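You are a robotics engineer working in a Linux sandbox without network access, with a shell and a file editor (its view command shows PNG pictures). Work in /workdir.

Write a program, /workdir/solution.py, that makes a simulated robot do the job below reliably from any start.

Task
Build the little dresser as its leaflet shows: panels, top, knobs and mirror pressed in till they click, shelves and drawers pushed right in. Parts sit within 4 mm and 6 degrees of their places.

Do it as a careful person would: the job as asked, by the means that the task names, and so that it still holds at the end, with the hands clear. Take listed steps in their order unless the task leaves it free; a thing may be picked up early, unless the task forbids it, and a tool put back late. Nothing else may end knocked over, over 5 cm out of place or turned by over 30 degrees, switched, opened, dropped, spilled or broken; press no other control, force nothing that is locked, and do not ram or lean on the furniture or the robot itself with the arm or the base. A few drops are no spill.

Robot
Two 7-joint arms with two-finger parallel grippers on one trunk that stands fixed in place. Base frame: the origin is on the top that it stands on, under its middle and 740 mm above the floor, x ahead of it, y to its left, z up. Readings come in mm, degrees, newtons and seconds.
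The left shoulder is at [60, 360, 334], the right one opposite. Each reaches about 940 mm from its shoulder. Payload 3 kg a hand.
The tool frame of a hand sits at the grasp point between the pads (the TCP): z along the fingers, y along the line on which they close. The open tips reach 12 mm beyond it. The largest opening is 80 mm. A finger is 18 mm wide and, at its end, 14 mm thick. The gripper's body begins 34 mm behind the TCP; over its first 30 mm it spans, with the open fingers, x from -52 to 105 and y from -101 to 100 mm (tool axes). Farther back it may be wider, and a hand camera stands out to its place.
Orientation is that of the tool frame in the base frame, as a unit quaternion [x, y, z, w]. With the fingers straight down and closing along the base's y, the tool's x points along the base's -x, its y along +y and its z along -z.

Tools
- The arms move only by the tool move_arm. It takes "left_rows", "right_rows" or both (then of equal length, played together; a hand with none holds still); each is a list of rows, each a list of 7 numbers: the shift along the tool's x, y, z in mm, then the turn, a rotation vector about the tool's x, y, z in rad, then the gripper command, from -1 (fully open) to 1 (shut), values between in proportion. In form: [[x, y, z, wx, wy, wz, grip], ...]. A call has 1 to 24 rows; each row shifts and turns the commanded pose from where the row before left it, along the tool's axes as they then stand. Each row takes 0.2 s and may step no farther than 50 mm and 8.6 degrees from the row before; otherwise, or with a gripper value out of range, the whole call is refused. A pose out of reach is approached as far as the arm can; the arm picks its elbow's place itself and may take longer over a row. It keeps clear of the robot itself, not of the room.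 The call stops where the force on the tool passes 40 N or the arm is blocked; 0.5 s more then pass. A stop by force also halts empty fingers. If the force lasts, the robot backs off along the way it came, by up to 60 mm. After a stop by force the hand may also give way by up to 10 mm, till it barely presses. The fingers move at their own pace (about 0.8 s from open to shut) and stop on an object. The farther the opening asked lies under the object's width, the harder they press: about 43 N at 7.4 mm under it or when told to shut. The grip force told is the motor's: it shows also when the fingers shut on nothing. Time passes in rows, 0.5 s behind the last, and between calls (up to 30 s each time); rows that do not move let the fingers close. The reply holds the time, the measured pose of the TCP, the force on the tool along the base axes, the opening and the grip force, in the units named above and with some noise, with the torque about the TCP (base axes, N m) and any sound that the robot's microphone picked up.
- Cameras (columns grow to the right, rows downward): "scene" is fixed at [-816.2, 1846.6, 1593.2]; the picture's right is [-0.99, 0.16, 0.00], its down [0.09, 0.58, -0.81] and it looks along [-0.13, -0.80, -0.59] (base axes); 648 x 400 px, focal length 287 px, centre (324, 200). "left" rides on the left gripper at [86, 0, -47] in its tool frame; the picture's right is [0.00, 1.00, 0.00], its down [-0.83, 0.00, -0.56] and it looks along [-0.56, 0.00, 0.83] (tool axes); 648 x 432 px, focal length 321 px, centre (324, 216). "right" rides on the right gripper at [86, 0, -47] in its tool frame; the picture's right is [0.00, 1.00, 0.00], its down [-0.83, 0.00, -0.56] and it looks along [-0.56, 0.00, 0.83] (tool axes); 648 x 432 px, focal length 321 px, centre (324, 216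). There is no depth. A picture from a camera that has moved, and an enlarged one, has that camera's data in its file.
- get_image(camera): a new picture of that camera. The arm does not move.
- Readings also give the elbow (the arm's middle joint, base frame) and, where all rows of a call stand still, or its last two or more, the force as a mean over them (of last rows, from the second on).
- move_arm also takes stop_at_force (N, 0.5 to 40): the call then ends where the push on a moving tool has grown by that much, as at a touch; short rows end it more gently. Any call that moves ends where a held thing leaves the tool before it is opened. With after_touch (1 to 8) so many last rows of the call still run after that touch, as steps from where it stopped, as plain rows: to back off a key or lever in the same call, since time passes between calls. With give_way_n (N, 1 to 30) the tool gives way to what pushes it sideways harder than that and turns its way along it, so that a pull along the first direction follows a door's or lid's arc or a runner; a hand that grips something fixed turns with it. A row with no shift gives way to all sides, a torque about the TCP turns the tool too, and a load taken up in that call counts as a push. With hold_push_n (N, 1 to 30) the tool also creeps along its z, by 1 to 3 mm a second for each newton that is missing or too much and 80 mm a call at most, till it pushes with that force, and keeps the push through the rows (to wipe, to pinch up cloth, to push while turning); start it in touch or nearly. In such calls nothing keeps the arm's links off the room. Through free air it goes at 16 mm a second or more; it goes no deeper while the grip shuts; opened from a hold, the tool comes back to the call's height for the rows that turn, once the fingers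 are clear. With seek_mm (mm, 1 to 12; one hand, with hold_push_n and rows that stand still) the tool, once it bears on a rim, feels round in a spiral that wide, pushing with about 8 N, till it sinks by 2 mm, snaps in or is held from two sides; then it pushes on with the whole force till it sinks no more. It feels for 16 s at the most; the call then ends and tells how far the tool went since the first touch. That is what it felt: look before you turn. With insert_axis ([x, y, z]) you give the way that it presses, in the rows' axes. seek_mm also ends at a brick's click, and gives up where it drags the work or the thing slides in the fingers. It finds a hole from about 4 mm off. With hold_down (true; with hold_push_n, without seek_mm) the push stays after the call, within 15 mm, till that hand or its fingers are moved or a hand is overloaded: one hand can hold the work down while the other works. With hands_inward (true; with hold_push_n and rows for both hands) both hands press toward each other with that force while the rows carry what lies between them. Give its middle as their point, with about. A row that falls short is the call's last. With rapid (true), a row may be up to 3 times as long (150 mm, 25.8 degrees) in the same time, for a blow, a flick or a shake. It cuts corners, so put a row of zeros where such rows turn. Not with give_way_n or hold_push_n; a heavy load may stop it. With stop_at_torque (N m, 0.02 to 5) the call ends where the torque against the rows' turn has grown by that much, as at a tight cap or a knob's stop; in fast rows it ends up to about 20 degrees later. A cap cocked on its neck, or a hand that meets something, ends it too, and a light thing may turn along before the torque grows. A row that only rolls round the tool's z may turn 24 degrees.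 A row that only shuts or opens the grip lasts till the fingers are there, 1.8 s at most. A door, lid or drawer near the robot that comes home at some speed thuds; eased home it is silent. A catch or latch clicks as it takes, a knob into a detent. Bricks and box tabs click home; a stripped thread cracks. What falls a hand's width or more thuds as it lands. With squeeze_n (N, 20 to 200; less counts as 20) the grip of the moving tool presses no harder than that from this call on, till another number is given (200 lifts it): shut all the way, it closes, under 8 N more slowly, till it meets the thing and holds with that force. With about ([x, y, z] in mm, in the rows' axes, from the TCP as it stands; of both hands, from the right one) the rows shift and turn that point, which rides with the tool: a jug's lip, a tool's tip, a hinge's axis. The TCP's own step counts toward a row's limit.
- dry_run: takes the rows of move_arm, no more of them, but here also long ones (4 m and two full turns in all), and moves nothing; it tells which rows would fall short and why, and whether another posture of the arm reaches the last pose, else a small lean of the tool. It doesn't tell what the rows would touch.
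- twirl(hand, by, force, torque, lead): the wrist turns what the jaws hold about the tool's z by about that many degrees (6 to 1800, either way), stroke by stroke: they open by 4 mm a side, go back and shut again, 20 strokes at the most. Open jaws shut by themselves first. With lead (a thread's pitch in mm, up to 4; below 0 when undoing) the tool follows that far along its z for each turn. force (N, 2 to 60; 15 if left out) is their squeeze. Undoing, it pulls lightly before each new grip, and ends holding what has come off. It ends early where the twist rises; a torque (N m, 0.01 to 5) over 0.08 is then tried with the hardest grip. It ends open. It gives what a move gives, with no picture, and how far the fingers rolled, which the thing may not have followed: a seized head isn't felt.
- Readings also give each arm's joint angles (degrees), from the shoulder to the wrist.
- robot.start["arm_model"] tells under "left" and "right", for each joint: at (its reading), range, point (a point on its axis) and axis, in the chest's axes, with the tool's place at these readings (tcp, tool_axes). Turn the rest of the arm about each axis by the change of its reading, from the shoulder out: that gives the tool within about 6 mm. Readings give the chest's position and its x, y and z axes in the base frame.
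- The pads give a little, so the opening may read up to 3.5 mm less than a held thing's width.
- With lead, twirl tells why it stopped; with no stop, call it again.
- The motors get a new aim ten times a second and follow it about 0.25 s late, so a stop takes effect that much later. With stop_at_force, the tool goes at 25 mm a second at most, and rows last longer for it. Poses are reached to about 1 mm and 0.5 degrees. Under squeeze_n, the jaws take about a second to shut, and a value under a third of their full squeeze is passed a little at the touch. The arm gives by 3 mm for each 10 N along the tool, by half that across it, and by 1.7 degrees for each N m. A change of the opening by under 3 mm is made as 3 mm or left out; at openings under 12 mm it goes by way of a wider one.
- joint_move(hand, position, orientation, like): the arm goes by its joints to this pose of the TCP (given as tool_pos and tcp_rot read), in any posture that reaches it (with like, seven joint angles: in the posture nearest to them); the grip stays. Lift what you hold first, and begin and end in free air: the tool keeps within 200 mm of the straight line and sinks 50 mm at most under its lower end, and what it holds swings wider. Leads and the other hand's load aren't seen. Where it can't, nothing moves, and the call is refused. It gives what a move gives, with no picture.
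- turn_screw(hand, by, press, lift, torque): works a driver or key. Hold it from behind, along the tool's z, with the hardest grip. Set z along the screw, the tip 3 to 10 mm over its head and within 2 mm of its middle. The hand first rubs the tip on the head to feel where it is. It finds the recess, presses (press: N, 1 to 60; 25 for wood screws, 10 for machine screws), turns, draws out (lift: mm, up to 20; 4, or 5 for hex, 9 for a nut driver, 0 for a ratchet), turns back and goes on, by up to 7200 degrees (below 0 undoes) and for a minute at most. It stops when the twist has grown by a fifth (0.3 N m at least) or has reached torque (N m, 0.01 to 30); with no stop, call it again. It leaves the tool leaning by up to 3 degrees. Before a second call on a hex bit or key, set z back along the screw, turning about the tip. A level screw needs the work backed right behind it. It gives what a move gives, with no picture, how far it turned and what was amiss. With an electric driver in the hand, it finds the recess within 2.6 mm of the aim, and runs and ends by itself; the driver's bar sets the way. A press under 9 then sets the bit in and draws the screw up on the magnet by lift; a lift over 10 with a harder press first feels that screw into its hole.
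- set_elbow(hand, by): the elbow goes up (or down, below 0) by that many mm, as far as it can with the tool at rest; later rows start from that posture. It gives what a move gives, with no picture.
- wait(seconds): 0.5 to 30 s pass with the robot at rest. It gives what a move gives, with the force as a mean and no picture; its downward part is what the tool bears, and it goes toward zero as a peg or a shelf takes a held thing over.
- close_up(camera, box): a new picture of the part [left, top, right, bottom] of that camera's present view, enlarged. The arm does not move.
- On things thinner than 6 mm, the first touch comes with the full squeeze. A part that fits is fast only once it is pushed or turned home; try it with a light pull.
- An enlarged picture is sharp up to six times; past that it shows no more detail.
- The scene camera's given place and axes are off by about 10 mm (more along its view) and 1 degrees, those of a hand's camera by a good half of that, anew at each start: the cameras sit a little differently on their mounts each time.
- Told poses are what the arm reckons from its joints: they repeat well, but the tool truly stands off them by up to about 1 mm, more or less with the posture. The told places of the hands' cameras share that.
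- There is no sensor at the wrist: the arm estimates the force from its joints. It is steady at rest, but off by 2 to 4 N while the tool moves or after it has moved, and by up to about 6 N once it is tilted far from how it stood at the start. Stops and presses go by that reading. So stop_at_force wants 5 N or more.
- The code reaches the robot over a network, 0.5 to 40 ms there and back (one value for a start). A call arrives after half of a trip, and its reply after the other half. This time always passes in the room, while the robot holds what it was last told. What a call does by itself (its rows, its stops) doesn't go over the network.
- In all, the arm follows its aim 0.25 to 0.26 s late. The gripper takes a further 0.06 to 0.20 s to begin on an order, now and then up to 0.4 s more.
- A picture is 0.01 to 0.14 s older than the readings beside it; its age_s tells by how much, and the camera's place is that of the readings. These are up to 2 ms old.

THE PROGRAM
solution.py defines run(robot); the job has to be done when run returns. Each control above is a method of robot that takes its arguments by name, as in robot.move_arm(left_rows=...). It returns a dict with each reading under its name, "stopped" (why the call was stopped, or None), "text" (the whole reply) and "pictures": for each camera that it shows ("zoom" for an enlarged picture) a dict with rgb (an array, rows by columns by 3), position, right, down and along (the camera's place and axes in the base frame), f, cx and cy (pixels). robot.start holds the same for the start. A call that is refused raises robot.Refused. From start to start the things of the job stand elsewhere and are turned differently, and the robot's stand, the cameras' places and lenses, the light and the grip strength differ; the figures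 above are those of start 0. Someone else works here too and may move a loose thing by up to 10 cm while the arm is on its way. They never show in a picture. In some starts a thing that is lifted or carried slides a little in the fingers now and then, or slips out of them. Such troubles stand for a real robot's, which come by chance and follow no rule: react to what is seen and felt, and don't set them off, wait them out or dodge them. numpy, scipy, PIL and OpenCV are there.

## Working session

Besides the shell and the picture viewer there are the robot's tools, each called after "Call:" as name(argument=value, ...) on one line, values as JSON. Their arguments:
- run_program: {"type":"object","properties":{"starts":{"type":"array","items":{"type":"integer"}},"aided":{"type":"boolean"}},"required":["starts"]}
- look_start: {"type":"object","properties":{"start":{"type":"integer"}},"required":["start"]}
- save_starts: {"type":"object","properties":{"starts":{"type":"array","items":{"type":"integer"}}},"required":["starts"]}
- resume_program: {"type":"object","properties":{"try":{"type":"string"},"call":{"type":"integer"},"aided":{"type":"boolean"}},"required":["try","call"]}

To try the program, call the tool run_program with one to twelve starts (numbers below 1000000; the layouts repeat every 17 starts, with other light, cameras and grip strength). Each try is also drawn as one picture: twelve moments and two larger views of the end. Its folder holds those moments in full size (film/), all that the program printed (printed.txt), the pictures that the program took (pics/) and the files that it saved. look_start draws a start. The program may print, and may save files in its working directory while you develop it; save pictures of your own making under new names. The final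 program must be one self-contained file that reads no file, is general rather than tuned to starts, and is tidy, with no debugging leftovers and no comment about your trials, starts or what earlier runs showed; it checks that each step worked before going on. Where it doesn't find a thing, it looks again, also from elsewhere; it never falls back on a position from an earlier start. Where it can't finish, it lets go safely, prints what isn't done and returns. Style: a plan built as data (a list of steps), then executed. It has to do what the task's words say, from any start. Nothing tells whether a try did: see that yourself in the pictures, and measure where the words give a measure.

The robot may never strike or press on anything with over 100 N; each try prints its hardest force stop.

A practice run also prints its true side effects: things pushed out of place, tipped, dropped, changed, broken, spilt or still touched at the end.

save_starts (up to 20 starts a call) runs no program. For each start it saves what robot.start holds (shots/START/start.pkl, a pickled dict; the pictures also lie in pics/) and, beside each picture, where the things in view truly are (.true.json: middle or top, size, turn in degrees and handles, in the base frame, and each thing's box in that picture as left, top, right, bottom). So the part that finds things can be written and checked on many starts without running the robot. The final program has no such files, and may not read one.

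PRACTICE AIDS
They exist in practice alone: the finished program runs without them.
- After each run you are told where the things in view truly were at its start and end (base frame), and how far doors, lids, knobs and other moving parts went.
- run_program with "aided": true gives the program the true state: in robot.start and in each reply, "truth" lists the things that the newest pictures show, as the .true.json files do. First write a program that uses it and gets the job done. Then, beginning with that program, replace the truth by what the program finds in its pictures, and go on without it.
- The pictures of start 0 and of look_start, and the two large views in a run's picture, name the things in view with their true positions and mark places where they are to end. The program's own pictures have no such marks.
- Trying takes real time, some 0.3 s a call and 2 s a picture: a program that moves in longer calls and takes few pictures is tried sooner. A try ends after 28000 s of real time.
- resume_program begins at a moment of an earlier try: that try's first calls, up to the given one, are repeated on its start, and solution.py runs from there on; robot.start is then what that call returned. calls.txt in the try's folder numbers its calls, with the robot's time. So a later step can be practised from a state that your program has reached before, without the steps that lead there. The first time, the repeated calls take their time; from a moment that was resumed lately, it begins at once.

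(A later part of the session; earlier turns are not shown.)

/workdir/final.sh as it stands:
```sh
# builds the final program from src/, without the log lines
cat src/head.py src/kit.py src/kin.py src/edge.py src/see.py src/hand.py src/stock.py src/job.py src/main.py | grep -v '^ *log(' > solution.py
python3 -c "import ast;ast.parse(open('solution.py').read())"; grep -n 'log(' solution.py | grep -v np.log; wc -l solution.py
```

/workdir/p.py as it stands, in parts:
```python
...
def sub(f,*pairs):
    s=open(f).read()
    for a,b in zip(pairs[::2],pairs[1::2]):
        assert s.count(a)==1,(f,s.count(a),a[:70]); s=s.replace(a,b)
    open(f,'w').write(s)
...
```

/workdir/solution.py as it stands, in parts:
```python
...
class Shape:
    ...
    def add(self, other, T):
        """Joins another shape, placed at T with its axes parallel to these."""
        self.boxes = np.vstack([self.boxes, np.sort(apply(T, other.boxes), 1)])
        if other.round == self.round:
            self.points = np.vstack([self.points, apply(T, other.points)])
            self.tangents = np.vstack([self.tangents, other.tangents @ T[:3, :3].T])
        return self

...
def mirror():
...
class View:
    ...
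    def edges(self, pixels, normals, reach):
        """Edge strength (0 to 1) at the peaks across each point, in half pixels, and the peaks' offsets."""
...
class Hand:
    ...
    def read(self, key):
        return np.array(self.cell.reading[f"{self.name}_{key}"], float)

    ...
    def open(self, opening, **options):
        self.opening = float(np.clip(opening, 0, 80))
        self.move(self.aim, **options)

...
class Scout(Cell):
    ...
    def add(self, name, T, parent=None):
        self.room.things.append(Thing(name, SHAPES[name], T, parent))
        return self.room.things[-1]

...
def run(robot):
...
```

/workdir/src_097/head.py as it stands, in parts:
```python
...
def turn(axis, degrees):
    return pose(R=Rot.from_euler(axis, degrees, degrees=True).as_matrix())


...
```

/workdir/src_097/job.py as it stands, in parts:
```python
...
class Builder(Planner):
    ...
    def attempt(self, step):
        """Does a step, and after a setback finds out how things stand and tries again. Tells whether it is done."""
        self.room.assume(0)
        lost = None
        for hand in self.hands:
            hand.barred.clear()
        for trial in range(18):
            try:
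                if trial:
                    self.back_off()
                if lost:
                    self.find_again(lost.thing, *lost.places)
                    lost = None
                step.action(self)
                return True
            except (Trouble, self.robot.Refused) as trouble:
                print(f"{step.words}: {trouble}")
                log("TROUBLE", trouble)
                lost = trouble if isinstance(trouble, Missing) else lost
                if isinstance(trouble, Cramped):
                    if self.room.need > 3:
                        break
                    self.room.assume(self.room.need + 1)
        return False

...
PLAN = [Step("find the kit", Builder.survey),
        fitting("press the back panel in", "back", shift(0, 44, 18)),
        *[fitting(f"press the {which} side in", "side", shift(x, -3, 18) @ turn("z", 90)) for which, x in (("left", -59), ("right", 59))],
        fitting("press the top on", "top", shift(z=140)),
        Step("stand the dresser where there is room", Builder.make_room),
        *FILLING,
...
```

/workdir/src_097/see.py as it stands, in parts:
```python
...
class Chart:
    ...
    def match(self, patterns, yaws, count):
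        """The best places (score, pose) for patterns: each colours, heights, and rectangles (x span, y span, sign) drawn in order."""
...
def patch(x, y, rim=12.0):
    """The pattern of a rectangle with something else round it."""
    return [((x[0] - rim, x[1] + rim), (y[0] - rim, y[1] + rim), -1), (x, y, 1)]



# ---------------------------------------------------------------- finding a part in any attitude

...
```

```bash
cd /workdir && cat src/stock.py; wc -l src/*.py
```

```text
# ---------------------------------------------------------------- what lies on the table

LYING_DRAWER, STANDING_DRAWER = turn("x", 90) @ shift(z=44.45), shift(0, -18.5, 88.9)
LYING_KNOB, KNOB_HOLES = shift(z=8) @ turn("x", 90) @ shift(z=-4), [shift(0, y, 18) for y in (-50, 0, 50)]
UPENDED_SHELF, UPENDED_DRAWER = shift(z=88) @ DOWN, shift(y=37) @ turn("z", 180)
COLOURS = {"plinth": "blue", "back": "blue", "side": "blue", "top": "blue", "shelf": "pink", "drawer": "white", "knob": "gold",
           "mirror": "gold grey", "knob block": "brown", "panel block": "brown", "leaflet": "blue pink white gold brown"}
BLOCK_SLOTS = [("back", shift(0, 102.5, 19)), ("side", shift(0, 61.5, 19)), ("side", shift(0, 20.5, 19)),
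               ("shelf", shift(0, -20.5, 5)), ("shelf", shift(0, -61.5, 5)), ("mirror", shift(0, -102.5, 19))]
BOARD = [("blue", (2, 18), patch(span(68), span(54)))]
PATTERNS = {
    "leaflet": [("white brown blue pink gold", (0,), [(span(230), (-115, 0), -1), (span(210), (-97, 90), 1)]),
                ("white", (0,), [(span(210), (-112, -97), -1), (span(210), (-97, -75), 1)])],
    "plinth": BOARD, "top": BOARD,
    "drawer": [("white", (33,), patch(span(53), span(46), 20))],
    "knob block": [("brown", (3, 17), patch(span(20), span(72)))],
    "panel block": [("brown pink blue gold", (0, 19), patch(span(66), span(118)))]}


def steepest(views, T):
    """The view that shows a place best."""
    def merit(view):
        ring = apply(shift(*T[:2, 3]), [(x, y, 20) for x in (-60, 0, 60) for y in (-60, 0, 60)])
        seen = view.inside(view.project(ring)) & ~hidden(view.T[:3, 3], ring, view.blinds)
        return seen.mean() - 0.3 * np.linalg.norm((view.T - T)[:2, 3]) / view.T[2, 3]
    return max(views, key=merit)


def settled(shape, T, rest, turns, views, others=(), doubt=5.0, swing=3.0):
    """The best fit of a shape that rests on the table at about T, turned by any of turns."""
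    fits = [Fit(shape, T @ turn("z", a) @ rest, [steepest(views, T)], (doubt, doubt, 0, 0, 0, swing), others, inv(rest)) for a in turns]
    return max(fits, key=lambda fit: fit.score)


def bedded(shape, T, angle=2.0, gap=2.0):
    """The pose T, made to rest squarely on the table if it does so within angle and gap. A round shape is turned to have its y up."""
    if shape.round:
        T, angle = T @ turn("z", np.degrees(np.arctan2(-T[2, 0], T[2, 1]))), max(angle, 9)
    up = np.rint(0.7 * T[2, :3])
    lowest = lambda T: apply(T, shape.boxes.reshape(-1, 3))[:, 2].min() - 0.8 * shape.round
    if up @ T[2, :3] < np.cos(np.radians(angle)) or lowest(T) > gap:
        return T
    T = T @ shift(*shape.middle) @ pose(R=Rot.from_rotvec(unit(np.cross(up, T[2, :3]) + 1e-9) * np.arccos(min(up @ T[2, :3], 1))).as_matrix())
    return shift(z=-lowest(T @ shift(*-shape.middle))) @ T @ shift(*-shape.middle)


def locate(shape, views, alike, others, line, hints):
    """The best fit of a shape in any attitude, near a line of sight or as one of hints has it. All views but the first are enlarged."""
    def best(starts, spread, count):
        fits = [Fit(shape, T, views, np.resize(spread, 6), others, inv(T) @ shift(*apply(T, shape.middle))) for T in starts]
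        return sorted(fits, key=lambda fit: -fit.proof)[:count]

    def resting(T, turns):
        T = bedded(shape, T, 30, 40)
        return [bedded(shape, T @ shift(*shape.middle) @ R @ shift(*-shape.middle), 30, 40) for R in turns]
    starts, faces = guesses(shape, views[1:] or views, alike, others, line), [pose(R=R) for R in Rot.create_group("O").as_matrix()]
    fits = best(starts + hints, 3, 3)
    fits += best([fit.T for fit in fits] + [T for fit in fits for T in resting(fit.T, faces) if T[2, :3] @ fit.T[2, :3] > 0.85], 4, 2)
    if max(fit.score for fit in fits) < 0.55:
        fits += best([fit.T for fit in best([T for start in starts[:8:4] for T in resting(start, faces)], (8, 8, 0, 0, 0, 5), 4)], 3, 2)
    return max(fits + best([fit.T for fit in fits], 1.5, 1), key=lambda fit: fit.proof)


class Missing(Trouble):
    """A thing is not where it was. places: where else it may be."""

    def __init__(self, thing, *places):
        super().__init__(f"the {thing.name} is not where it was")
        self.thing, self.places = thing, places


SURVEY = {"left": [(330, 130), (470, 420), (360, 720)], "right": [(330, -130), (470, -400)]}
CALIBRATION = [(-100, 0, 0, 190), (0, 0, 0, 190), (100, 0, 0, 190), (50, -90, 90, 300), (-50, -90, -90, 300)]
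SHAPES = {"plinth": PLINTH, "top": TOP, "back": BACK, "side": SIDE, "shelf": SHELF, "drawer": DRAWER, "knob": KNOB, "mirror": MIRROR,
          "leaflet": LEAFLET, "panel block": PANEL_BLOCK, "knob block": KNOB_BLOCK}


class Scout(Cell):
    """Finds the kit, and keeps what is known of it up to date."""

    def add(self, name, T, parent=None):
        self.room.things.append(Thing(name, SHAPES[name], T, parent))
        return self.room.things[-1]

    def all(self, name):
        return [thing for thing in self.room.things if thing.name == name]

    def survey(self):
        """Looks the table over, calibrates the cameras and takes stock."""
        views = {hand: [] for hand in self.hands}
        for hand in self.hands:
            hand.glide(shift(z=max(0, 380 - hand.T[2, 3])) @ hand.T, stop_at_force=25)
        for aside in ((0, 0), (-70, 90), (50, -90)):
            self.room.things[2:] = [Thing("unknown", Shape().solid((100, 770), span(1500), (0, 200)).solid((360, 770), span(1500), (0, 270)), HERE)]
            for hand in self.hands:
                hand.other.park()
                views[hand] += [hand.look() for place in SURVEY[hand.name] if hand.overlook(*np.add(place, aside), 600)]
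                hand.tint = table_tint(views[hand])
                for view in views[hand]:
                    view.tint = hand.tint
            if self.take_stock(sum(views.values(), [])):
                break
        else:
            raise Trouble("the kit is not all there")
        for hand in self.hands[::-1]:
            self.calibrate(hand)
            for view in views[hand]:
                view.remount(hand.mount)
        self.take_stock(sum(views.values(), []))
        block = self.all("knob block")[0]
        view = self.overlook(block.T[:2, 3]).look(self.room.corners(block), 20)
        fits = [settled(KNOB_BLOCK, block.T @ shift(x), HERE, (0,), [view], self.around(block)) for x in (0, -10, 10)]
        block.put(max(fits, key=lambda fit: fit.score).T)
        log("knob block", *[fit.score for fit in fits])
        for _ in KNOB_HOLES:
            self.add("knob", *self.find_knob(block))
        for drawer in self.all("drawer"):
            self.face_drawer(drawer)

    def take_stock(self, views):
        """Replaces all that is known by what the views show. Tells whether that is the whole kit."""
        del self.room.things[2:]
        for score, T in Chart(views, (0, -1000), (800, 1400), 4.0).match(PATTERNS["leaflet"], range(-120, -59, 2), 4):
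            if score > 0.55:
                fit = Fit(LEAFLET_FACE, T, views, (8, 8, 0, 0, 0, 1.5))
                self.add("leaflet", fit.T if fit.score > 0.45 else T)
        chart = Chart(views, (0, -700), (760, 1100), 3.0, self.room.bodies()[2:])
        places = lambda name, count, least: [T for score, T in chart.match(PATTERNS[name], range(0, 180, 5), count) if score > least]
        boards, drawers, knob_blocks = places("plinth", 2, 0.6), places("drawer", 3, 0.62), places("knob block", 1, 0.5)
        if len(boards) < 2 or len(drawers) < 3 or not knob_blocks:
            return False
        fits = [[settled(shape, T, HERE, (0, 180), views) for shape in (PLINTH, TOP)] for T in boards]
        plinth, top = max([(fits[0][0], fits[1][1]), (fits[1][0], fits[0][1])], key=lambda pair: pair[0].score + pair[1].score)
        self.dresser = self.add("plinth", plinth.T)
        self.add("top", top.T)
        for T in drawers:
            self.add("drawer", settled(DRAWER, T, LYING_DRAWER, (0, 180), views).T)
        self.add("knob block", settled(KNOB_BLOCK, knob_blocks[0], HERE, (0,), views).T)
        block = self.add("panel block", HERE)
        for name, T in BLOCK_SLOTS:
            self.add(name, T, block)
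        fit = self.block_on(chart, block)
        block.put(fit.T)
        self.room.chart_clutter(views, [thing.T[:2, 3] for thing in self.room.things[2:] if thing.name != "leaflet"])
        return min(fit.score + 0.05, plinth.score, top.score) > 0.55

    def block_on(self, chart, block):
        """The best fit on a chart of a block with what stands in it."""
        starts = [T @ shift(y=y) for _, T in chart.match(PATTERNS[block.name], range(0, 180, 5), 2) for y in (-41, -20, 0, 20, 41)]
        return max((settled(self.room.whole(block), T, HERE, (0, 180), chart.views, doubt=7) for T in starts), key=lambda fit: fit.score)

    def calibrate(self, hand):
        """Finds where the hand's camera truly sits, from views of one part from all round."""
        reach = lambda thing: abs(np.linalg.norm(thing.T[:2, 3] - hand.arm.points[0, :2]) - 470) + 150 * (thing.name == "drawer")
        for thing in sorted(self.all("plinth") + self.all("top") + self.all("drawer"), key=reach):
            middle = shift(*self.room.corners(thing).mean(0)[:2])
            for yaw in range(0, 360, 30):
                poses = [middle @ turn("z", yaw + a) @ shift(x, y, z) @ DOWN for a, x, y, z in CALIBRATION]
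                postures = hand.fits(poses, 80, margin=20) > 0 and hand.postures(poses)
                if postures:
                    break
            else:
                continue
            hand.enter(poses, postures)
            views = []
            for T in poses:
                hand.glide(T)
                views.append(hand.look(self.room.corners(thing), 25))
            starts = [middle @ turn("z", a) @ inv(middle) @ thing.T for a in (0, 180)]
            T = max(starts, key=lambda T: sum(Fit(thing.shape, T, [view], (10, 10, 10, 2, 2, 2)).score for view in views))
            for doubt in (10, 1.5, 0.6):
                fits = [Fit(thing.shape, T, [view], np.repeat([doubt, 0.2 * doubt], 3)) for view in views]
                hand.mount, T = calibrate([fit for fit in fits if fit.score > 0.5] or fits, T)
                for view in views:
                    view.remount(hand.mount)
            if min(Fit(thing.shape, T, [view], np.repeat([0.3, 0.05], 3)).score for view in views) > 0.6:
                return
            hand.mount = HERE
        raise Trouble(f"the {hand.name} camera could not be calibrated")

    def nearest(self, place):
        """The hands, first the one that is better placed to look at a place."""
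        return sorted(self.hands, key=lambda hand: 1000 * bool(hand.held) + abs(np.linalg.norm(place - hand.arm.points[0, :2]) - 450))

    def overlook(self, place, height=430):
        """The hand whose camera now looks down on a place."""
        for hand in self.nearest(place):
            if np.linalg.norm((hand.T @ hand.camera @ shift(z=height))[:3, 3] - (*place, 0)) < 30 or hand.overlook(*place, height):
                return hand
        raise Cramped("no camera gets there")

    def around(self, thing):
        """What may hide a thing."""
        return [(shape, T) for shape, T in self.room.bodies([thing])[2:] if apart(T, thing.T) < 350]

    def face_drawer(self, drawer):
        """Tells a drawer's front from its back, in an enlarged picture."""
        corners = self.room.corners(drawer)
        shown = lambda hand: hand.lens.inside(hand.lens.project(corners, hand.T @ hand.camera), (20, 20)).all() and hand.T[2, 3] < 450 \
            and hand.lens.project(corners, hand.T @ hand.camera)[:, 1].max() < 290
        hand = next(filter(shown, self.hands), None) or self.overlook(corners.mean(0)[:2])
        drawer.put(settled(DRAWER, level(drawer.T @ inv(LYING_DRAWER)), LYING_DRAWER, (0, 90, 180, 270), [hand.look(corners)], self.around(drawer)).T)

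    def sweep(self, *places):
        """Hands that look down, one after the other, on these places and then all round the first."""
        ring = [places[0] + aside for aside in ((30, -110), (-60, 110), (30, 220), (-120, -60), (-60, -240))]
        for place in [*places, *ring]:
            try:
                yield self.overlook(np.clip(place, (170, -450), (520, 850))), place
            except Cramped:
                continue

    def find_knob(self, block):
        """A knob that is not yet known, in or near its block: its pose, and the block if it stands in that."""
        known, others = self.all("knob"), self.room.bodies()[2:]
        for hand, place in self.sweep(block.T[:2, 3] + (-40, 0)):
            view = hand.look(np.array([(*place, 0)]), 190)
            hiding = [(thing.shape, thing.T) for thing in self.all("leaflet") + self.all("mirror") + known]
            size = 16 * view.f / view.T[2, 3]
            gold = cv2.GaussianBlur((colours(view)["gold"] * ~silhouettes(view, hiding + view.blinds, 3)).astype(np.float32), (0, 0), 0.35 * size)
            peaks = np.argwhere((gold == ndimage.maximum_filter(gold, int(1.6 * size))) & (gold > 0.12))
            peaks = [k[::-1] for k in sorted(peaks, key=lambda k: -gold[tuple(k)])[:8]]
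            for pixel in sorted(peaks, key=lambda pixel: np.linalg.norm(view.meets(pixel, 8) - block.T[:3, 3])):
                holes = [hole for hole in KNOB_HOLES if np.linalg.norm(view.project(apply(block.T @ hole, (0, 0, 8))) - pixel) < 0.6 * size]
                point = view.meets(pixel, 25 if holes else 8)
                fit = self.knob_at(point, hand.look(point[None], 22), others, *[block.T @ hole for hole in holes])
                log("knob?", point, len(holes), fit.score, fit.T[2, :3])
                if fit.score > 0.42 and all(apart(fit.T, knob.T) > 10 for knob in known):
                    return (inv(block.T) @ fit.T, block) if holes else (fit.T, None)
        raise Trouble("a knob is nowhere to be seen")

    def knob_at(self, point, view, others, hole=None):
        """The best fit of a knob in a hole of its block, or with its head at a point on the table."""
        if hole is not None:
            return Fit(KNOB, hole, [view], (2, 2, 0, 0, 0, 0), others)
        rest = LYING_KNOB @ shift(z=-2.5)
        first = settled(KNOB, shift(*point[:2]), rest, range(0, 360, 30), [view], others, 3, 12)
        lying = max(first, settled(KNOB, level(first.T @ inv(rest)), rest, range(0, 360, 30), [view], others, 1.5, 12), key=lambda fit: fit.score)
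        upturned = settled(KNOB, shift(*point[:2]), shift(z=14) @ DOWN, [0], [view], others, 2.5, 0)
        return upturned if upturned.score > lying.score + 0.1 else lying

    def measure(self, thing, views, doubt=3.0):
        """Corrects the place of a thing that rests on the table, with all that is fitted to it."""
        before, pivot = thing.T, inv(thing.T) @ shift(*self.room.corners(thing).mean(0))
        least, swing = 0.42 if "knob" in thing.name or thing is self.dresser and thing.T[2, 2] < 0.5 else 0.5, 3 if thing.name == "knob" else 0.6
        search = lambda doubt: Fit(self.room.whole(thing), before, views, (doubt, doubt, 0.3, 0.1, 0.1, swing * doubt), self.around(thing), pivot)
        fit = search(doubt)
        if fit.score < 0.6:
            fit = max(fit, search(9), key=lambda other: other.score + 0.06 * (other is fit and fit.score > least))
        log("measure", thing.name, fit.score, fit.offset * fit.spread)
        if fit.score < least:
            raise Missing(thing)
        thing.put(fit.T)
        if apart(before @ pivot, fit.T @ pivot) > 9:
            raise Trouble(f"the {thing.name} has shifted")

    def shows(self, hand, thing):
        """Whether a hand's camera looks down on enough of a thing, past what the hand holds, to measure it."""
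        eye, shape = hand.T @ hand.camera, self.room.whole(thing)
        points = apply(thing.T, shape.points)
        seen = hand.lens.inside(hand.lens.project(points, eye)) & ~hidden(eye[:3, 3], points, [(shape, thing.T), *self.around(thing)])
        log("shows", thing.name, seen.sum())
        return hand.T[2, 2] < -0.45 and seen.sum() > 60

    def adjust(self, part, view, spread, starts=()):
        """Corrects how a part sits in its block or in the dresser, as it was or as one of starts has it. Tells whether it is there."""
        fit = max((Fit(part.shape, T, [view], spread, self.around(part)) for T in starts or [part.T]), key=lambda fit: fit.weight)
        log("adjust", part.name, fit.score, fit.offset * fit.spread)
        if fit.score > 0.42:
            part.put(fit.T, part.parent)
        return fit.score > 0.42

    def alike(self, thing):
        """For each colour of a thing and what is fitted to it, the other bodies that may show that."""
        names = {name for part in self.room.things[2:] if part.rides_on(thing) for name in COLOURS[part.name].split()}
        known = [other for other in self.room.things[2:] if not other.rides_on(thing)]
        columns = [(COLUMN, shift(*hand.arm.points[0, :2])) for hand in self.hands]
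        return {name: columns + [(other.shape, other.T) for other in known if name in ("grey", *COLOURS[other.name].split())] for name in names}

    def berths(self, thing):
        """(pose, thing) for the empty places in the blocks and in the dresser into which a thing may have fallen."""
        places = [(T, self.all("panel block")[0]) for name, T in BLOCK_SLOTS if name == thing.name]
        places += [(T, self.all("knob block")[0]) for T in KNOB_HOLES if thing.name == "knob"]
        places += [(step.seat, self.dresser) for step in PLAN if step.part == thing.name]
        return [(base.T @ T, base) for T, base in places if all(other is thing or apart(base.T @ T, other.T) > 12 for other in self.all(thing.name))]

    def find_again(self, thing, *places):
        """Looks for a thing that has been moved or dropped, where it was last and at these places."""
        shape, alike, others, tried = self.room.whole(thing), self.alike(thing), self.room.bodies([thing])[2:], []
        for hand, place in self.sweep(self.room.corners(thing).mean(0)[:2], *places):
            hand.open(hand.opening if hand.held else 80)
            view = hand.look(np.array([(*place, 0)]), 150 + 2 * shape.half.max())
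            lines = patches(view, alike, others, shape.half.max(), self.room.is_clutter, place)
            for line in [line for line in lines if all(np.linalg.norm(line[0] - point) > shape.half.max() / 2 for point in tried)][:2]:
                tried.append(line[0])
                hints = [T for T, _ in self.berths(thing) + [(bedded(shape, thing.T, 30, 500), None)] if apart(T, shift(*line[0])) < 150]
                if thing.name == "knob":
                    hints.append(self.knob_at(view.meets(view.project(line[0]), 8), hand.look(line[:1], 22), others).T)
                if thing.name.endswith("block"):
                    hints.append(self.block_on(Chart([view], line[0, :2] - 250, line[0, :2] + 250, 3.0, others), thing).T)
                fit = locate(shape, [view] + self.look_round(line, np.linalg.norm(shape.half) + 15), alike, others, line, hints)
                log("again", thing.name, line[0], len(fit.views), fit.score, fit.proof, untwist(fit.T))
                if fit.score > 0.5 and fit.proof > 20:
                    upended = thing.name == "shelf" and fit.T[2, 2] < 0
                    T = bedded(shape, fit.T @ UPENDED_SHELF if upended else fit.T)
                    blocks = [base for berth, base in self.berths(thing) if apart(berth, T) < 4 and T[2, 2] > 0.99 and base is not self.dresser]
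                    thing.astray = not blocks
                    return thing.put(T, *blocks)
        raise Cramped(f"the {thing.name} is nowhere to be seen")

    def look_round(self, points, border):
        """Enlarged pictures of the points, from three sides if the arms get there."""
        views, target = [], points.mean(0)
        for bearing in (0, 110, -110):
            hand = next((hand for hand in self.nearest(target[:2]) if hand.watch(target, np.add(bearing, (0, -30, 30)), [68])), None)
            views += [hand.look(points, border)] if hand else []
        return views
   148 src/edge.py
   324 src/hand.py
    93 src/head.py
  1130 src/job.py
   199 src/kin.py
   147 src/kit.py
    12 src/main.py
   172 src/see.py
   319 src/stock.py
  2544 total
```

```bash
cd /workdir && cat > ed.py <<'E'
from p import *
s=open('src/head.py').read()
if not s.startswith('"""'):
    open('src/head.py','w').write('''"""Builds the little dresser.

The job is PLAN, a list of steps near the end of this file; run() has a Builder carry them out in turn.
The carcass is pressed together standing, laid on its back to take the shelves, drawers and knobs from above,
and stood up again for the mirror. Parts are found by their colour in the hands' cameras, and measured by fitting
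their edges. Each part counts as fitted by its click or by the depth that it reached.

Lengths are in mm, angles in degrees (the joints' in radians), forces in N. A pose is a 4 x 4 matrix.
"""
'''+s)
sub('src/see.py','(x, y, 1)]\n\n\n\n','(x, y, 1)]\n\n\n')
sub('src/job.py','''            except (Trouble, self.robot.Refused) as trouble:
''','''            except (Trouble, self.robot.Refused, ValueError, IndexError) as trouble:
''')
E
python3 ed.py; sh final.sh; cat > lint.py <<'E'
import ast,re,collections
src=open('solution.py').read(); t=ast.parse(src)
words=collections.Counter(re.findall(r'[A-Za-z_]\w*',re.sub(r'""".*?"""','',src,flags=re.S)))
for n in ast.walk(t):
    if isinstance(n,(ast.FunctionDef,ast.ClassDef)) and words[n.name]<2 and not n.name.startswith('__'): print('unused',n.name)
    if isinstance(n,ast.FunctionDef):
        st=collections.Counter(); ld=set()
        for m in ast.walk(n):
            if isinstance(m,ast.Name): (ld.add(m.id) if isinstance(m.ctx,ast.Load) else st.update([m.id]))
        for a in n.args.args: st.update([a.arg])
        u=[k for k in st if k not in ld and k not in('_','self')]
        if u: print('unused in',n.name,u)
for n in t.body:
    if isinstance(n,ast.Assign):
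        for m in ast.walk(n.targets[0]):
            if isinstance(m,ast.Name) and words[m.id]<2: print('unused const',m.id)
at=collections.Counter(m.attr for m in ast.walk(t) if isinstance(m,ast.Attribute) and isinstance(m.ctx,ast.Load))
print('attrs never read',{m.attr for m in ast.walk(t) if isinstance(m,ast.Attribute) and isinstance(m.ctx,ast.Store) and not at[m.attr]})
L=src.split('\n'); print('long',[(i+1,len(l)) for i,l in enumerate(L) if len(l)>150], 'over 130:',sum(len(l)>130 for l in L))
for i,l in enumerate(L):
    if re.match(r'(def|class) ',l) and not (L[i-1]=='' and (L[i-2]=='' or L[i-2].startswith('#'))): print('spacing',i+1,l[:40])
print([ (i+1) for i in range(len(L)-3) if L[i]==L[i+1]==L[i+2]==''])
E
python3 lint.py
```

```text
2526 solution.py
unused run
attrs never read set()
long [(334, 151), (1456, 154), (1473, 151), (1489, 152), (1529, 154), (1533, 154), (1771, 164), (1982, 177), (2167, 162), (2176, 152), (2233, 157), (2423, 153)] over 130: 138
spacing 449 def hidden(eye, points, things):
[]
```

```bash
cd /workdir && awk 'length>140{print FILENAME":"FNR": "$0}' src/*.py | grep -v " log(" | cut -c1-220
```

```text
src/hand.py:159:         """What the hand and its load have to spare along the poses: they may come right up to the things near, and keep margin from others."""
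src/hand.py:197:         return [(cost, q) for _, cost, q in self.follow(np.array([trace(poses, 40, 10)]), 48 if self.room.need < 2 else 160, load, skip, beside)]
src/hand.py:205:             kept = np.concatenate([some[self.room.gap(placed(ways[some, k], balls), bodies, lift=5) > 3] for some in np.array_split(kept, 8)])
src/job.py:16:     return [Grip(inv(rest) @ shift(*at) @ turn("z", closing) @ turn("y", lean) @ DOWN @ turn("z", flip), width, opening, cost + abs(lean) / 15, short)
src/job.py:22:     return [grip._replace(short=0 if grip.T[1, 0] > 0 and grip.T[2, 0] < 0.6 else None) for grip in pinches((0, 24, 28), [90], LEANS, 46, 62)]
src/job.py:52:         grips += pinches(at, [closing], [lean], 19, 27 if closing == 90 else 32, 1 + abs(aside) / 4 + (closing != 90) + 2 * (not square), rest=LYING_KNOB)
src/job.py:57:     """Across the edges of a plate that lies on either face, with the fingertips just off the table. height: of the plate's middle at the grip."""
src/job.py:69:     places = [(half - 7, 112, (0, 35, 60)), (half - 8, 105, (75, 100)), (half - 8, 62, (60, 90, 120)), (half - 8, 21, (90, 120)), (12, -9, (150, 180))]
src/job.py:85: SHELF_GRIPS = [grip for x, z in ((0, 76), (0, 82), (-30, 82), (30, 82)) for grip in pinches((x, 0, z), [0], LEANS, 4, 16, abs(x) / 15 + z / 8 - 9.5, 0)]
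src/job.py:90: SPARE_SHELF_GRIPS = face_grips([(46, 78, (30, 50, 70)), (50, 60, (50, 75))], 4, 45) + face_grips([(46, 70, (90,)), (46, 44, (60, 90))], 4, None)
src/job.py:125: PRY_GRIPS = [Grip(inv(FLAT_SHELF) @ shift(y=-49, z=2.1) @ turn("x", 5) @ shift(y=24, z=12) @ DOWN @ turn("z", flip), 0, 48, 0, None) for flip in (0, 180)]
src/job.py:129:     """How a fingertip moves that raises a flat shelf by one edge, as shifts of its pose T. It keeps pressing the other edge on a backstop that yields."""
src/job.py:248:                 grips = [grip for grip in self.grips_of(part) if handy(ending @ grip.T, spot) and (spot.seat is None or grip.short is not None)]
src/job.py:321:         options = [self.pickup(hand, self.dresser, grip, motion, True) for hand in self.hands for grip in self.ranked(TIP_GRIPS, self.dresser)]
src/job.py:367:         rest = {"top": HERE, "knob": shift(z=2.5 * (part.parent in self.hands)) @ LYING_KNOB}.get(part.name, flat if part.astray and part.name != "shelf" else None)
src/job.py:415:         """Grips with the closed fingertips all but on a part: they aim at the points, and come along their own axis or from the direction back."""
src/job.py:441:             if spare.min() > min(spare[0], 0) - 8 and spare[-1] > min(spare[0], 3) and all(apart(shift(*way) @ here, T) > 45 for T in self.visited):
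src/job.py:443:                 cost = self.remoteness((here[:3, 3] + way)[None, :2], 480)[0] - ground(skin[:, :3] + way).mean() / 4 + far / 100 - 20 * takeable
src/job.py:498:         places = [self.homes.get(block, block.T) @ shift(x, y) for x, y in ((-36, 0), (36, 0), (-25, -25), (25, 25), (-25, 25), (25, -25), (0, 0))]
src/job.py:518:         """An option and its motion for sliding the lying dresser to where it can be filled and raised, and lets the hands at these parts."""
src/job.py:580:         Edge-on, a panel shows little of that and other plates nothing; nor does the dresser as it is tipped. A knob that cannot be made out is no longer fit to be seated so."""
src/job.py:584:         covered = part.shape.round and hidden((hand.T @ hand.camera)[:3, 3], apply(part.T, part.shape.points), self.around(part)).mean() > 0.2
src/job.py:735:             if self.pry(part, place @ shift(x=off[0])) if (np.abs(off[[0, 1, 5]]) < (18, 20, 10)).all() else self.slide(part, place @ shift(y=-8)):
src/job.py:773:         fits = [Fit(part.shape, hand.T @ slip @ part.local, [view], (slide, 1, slide, 0.4, swing, 0.4), self.around(part), pivot) for slip, slide, swing in tries]
src/job.py:783:         """Brings a part right over its seat by sight: with the views so far and one more, or by the other hand's camera. Tells whether it got there."""
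src/job.py:794:         hand.settle(tool(kind.entry + 2.5), part.local @ shift(z=-min(kind.entry, 12) * (part.name != "shelf") - 77 * (part.name == "drawer")))
src/job.py:836:             if self.line_up(hand, part, spot, [] if attempt else views, aside) and self.feel_in(hand, part, spot, attempt or part.name == "knob"):
src/job.py:843:         """Where a drawer that sits aside mm off the middle has caught on the edge above it: draws it off that with the fingertips, and pushes on to tool."""
src/job.py:926:                                     ((self.unloading(part), part) for part in parts if self.room.need and (part.astray or part.parent in self.hands)))
src/job.py:1026:         hand = next((hand for slope in (50, 68) for hand in self.nearest(dresser.T[:2, 3]) if hand.watch(corners.mean(0), bearings, [slope])), None)
src/job.py:1037:             home, *out = [Fit(shape, drawer.T @ shift(z=z), [view], (0.6, 0.4, 0.6 + 2 * bool(z), 0.2, 0.3, 0.2), others) for z in (0, *range(6, 70, 6))]
src/kin.py:85:     + [(0, 0, -125, 58), (0, 0, -155, 55)] + [(x, sign * y, z, 35) for x, y, z in ((42, 42, -118), (-6, 40, -115), (0, 70, -110)) for sign in (-1, 1)])
src/kin.py:145:         """Takes the clutter to be the taller the farther it is from the kit. need: how often there has been no room; then it is taken lower."""
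src/kin.py:180:         return lambda points: ndimage.map_coordinates(spare, np.moveaxis((points - self.CORNER)[..., :2] / self.CELL, -1, 0), order=1, cval=-1)
src/kin.py:190:             least = np.minimum(least, np.minimum(centres[..., 2] + lift, np.hypot(self.clutter[tuple(np.moveaxis(kept, -1, 0))], beyond)) - radii)
src/see.py:140:         clues.append((view, np.pad(share, 1, constant_values=0.3), np.c_[(pixels - view.centre) / view.f, np.ones(len(pixels))] @ view.T[:3, :3].T))
src/stock.py:45:     T = T @ shift(*shape.middle) @ pose(R=Rot.from_rotvec(unit(np.cross(up, T[2, :3]) + 1e-9) * np.arccos(min(up @ T[2, :3], 1))).as_matrix())
src/stock.py:96:             self.room.things[2:] = [Thing("unknown", Shape().solid((100, 770), span(1500), (0, 200)).solid((360, 770), span(1500), (0, 270)), HERE)]
src/stock.py:204:         drawer.put(settled(DRAWER, level(drawer.T @ inv(LYING_DRAWER)), LYING_DRAWER, (0, 90, 180, 270), [hand.look(corners)], self.around(drawer)).T)
src/stock.py:222:             gold = cv2.GaussianBlur((colours(view)["gold"] * ~silhouettes(view, hiding + view.blinds, 3)).astype(np.float32), (0, 0), 0.35 * size)
src/stock.py:240:         lying = max(first, settled(KNOB, level(first.T @ inv(rest)), rest, range(0, 360, 30), [view], others, 1.5, 12), key=lambda fit: fit.score)
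src/stock.py:247:         least, swing = 0.42 if "knob" in thing.name or thing is self.dresser and thing.T[2, 2] < 0.5 else 0.5, 3 if thing.name == "knob" else 0.6
src/stock.py:248:         search = lambda doubt: Fit(self.room.whole(thing), before, views, (doubt, doubt, 0.3, 0.1, 0.1, swing * doubt), self.around(thing), pivot)
src/stock.py:280:         return {name: columns + [(other.shape, other.T) for other in known if name in ("grey", *COLOURS[other.name].split())] for name in names}
src/stock.py:287:         return [(base.T @ T, base) for T, base in places if all(other is thing or apart(base.T @ T, other.T) > 12 for other in self.all(thing.name))]
src/stock.py:308:                     blocks = [base for berth, base in self.berths(thing) if apart(berth, T) < 4 and T[2, 2] > 0.99 and base is not self.dresser]
```

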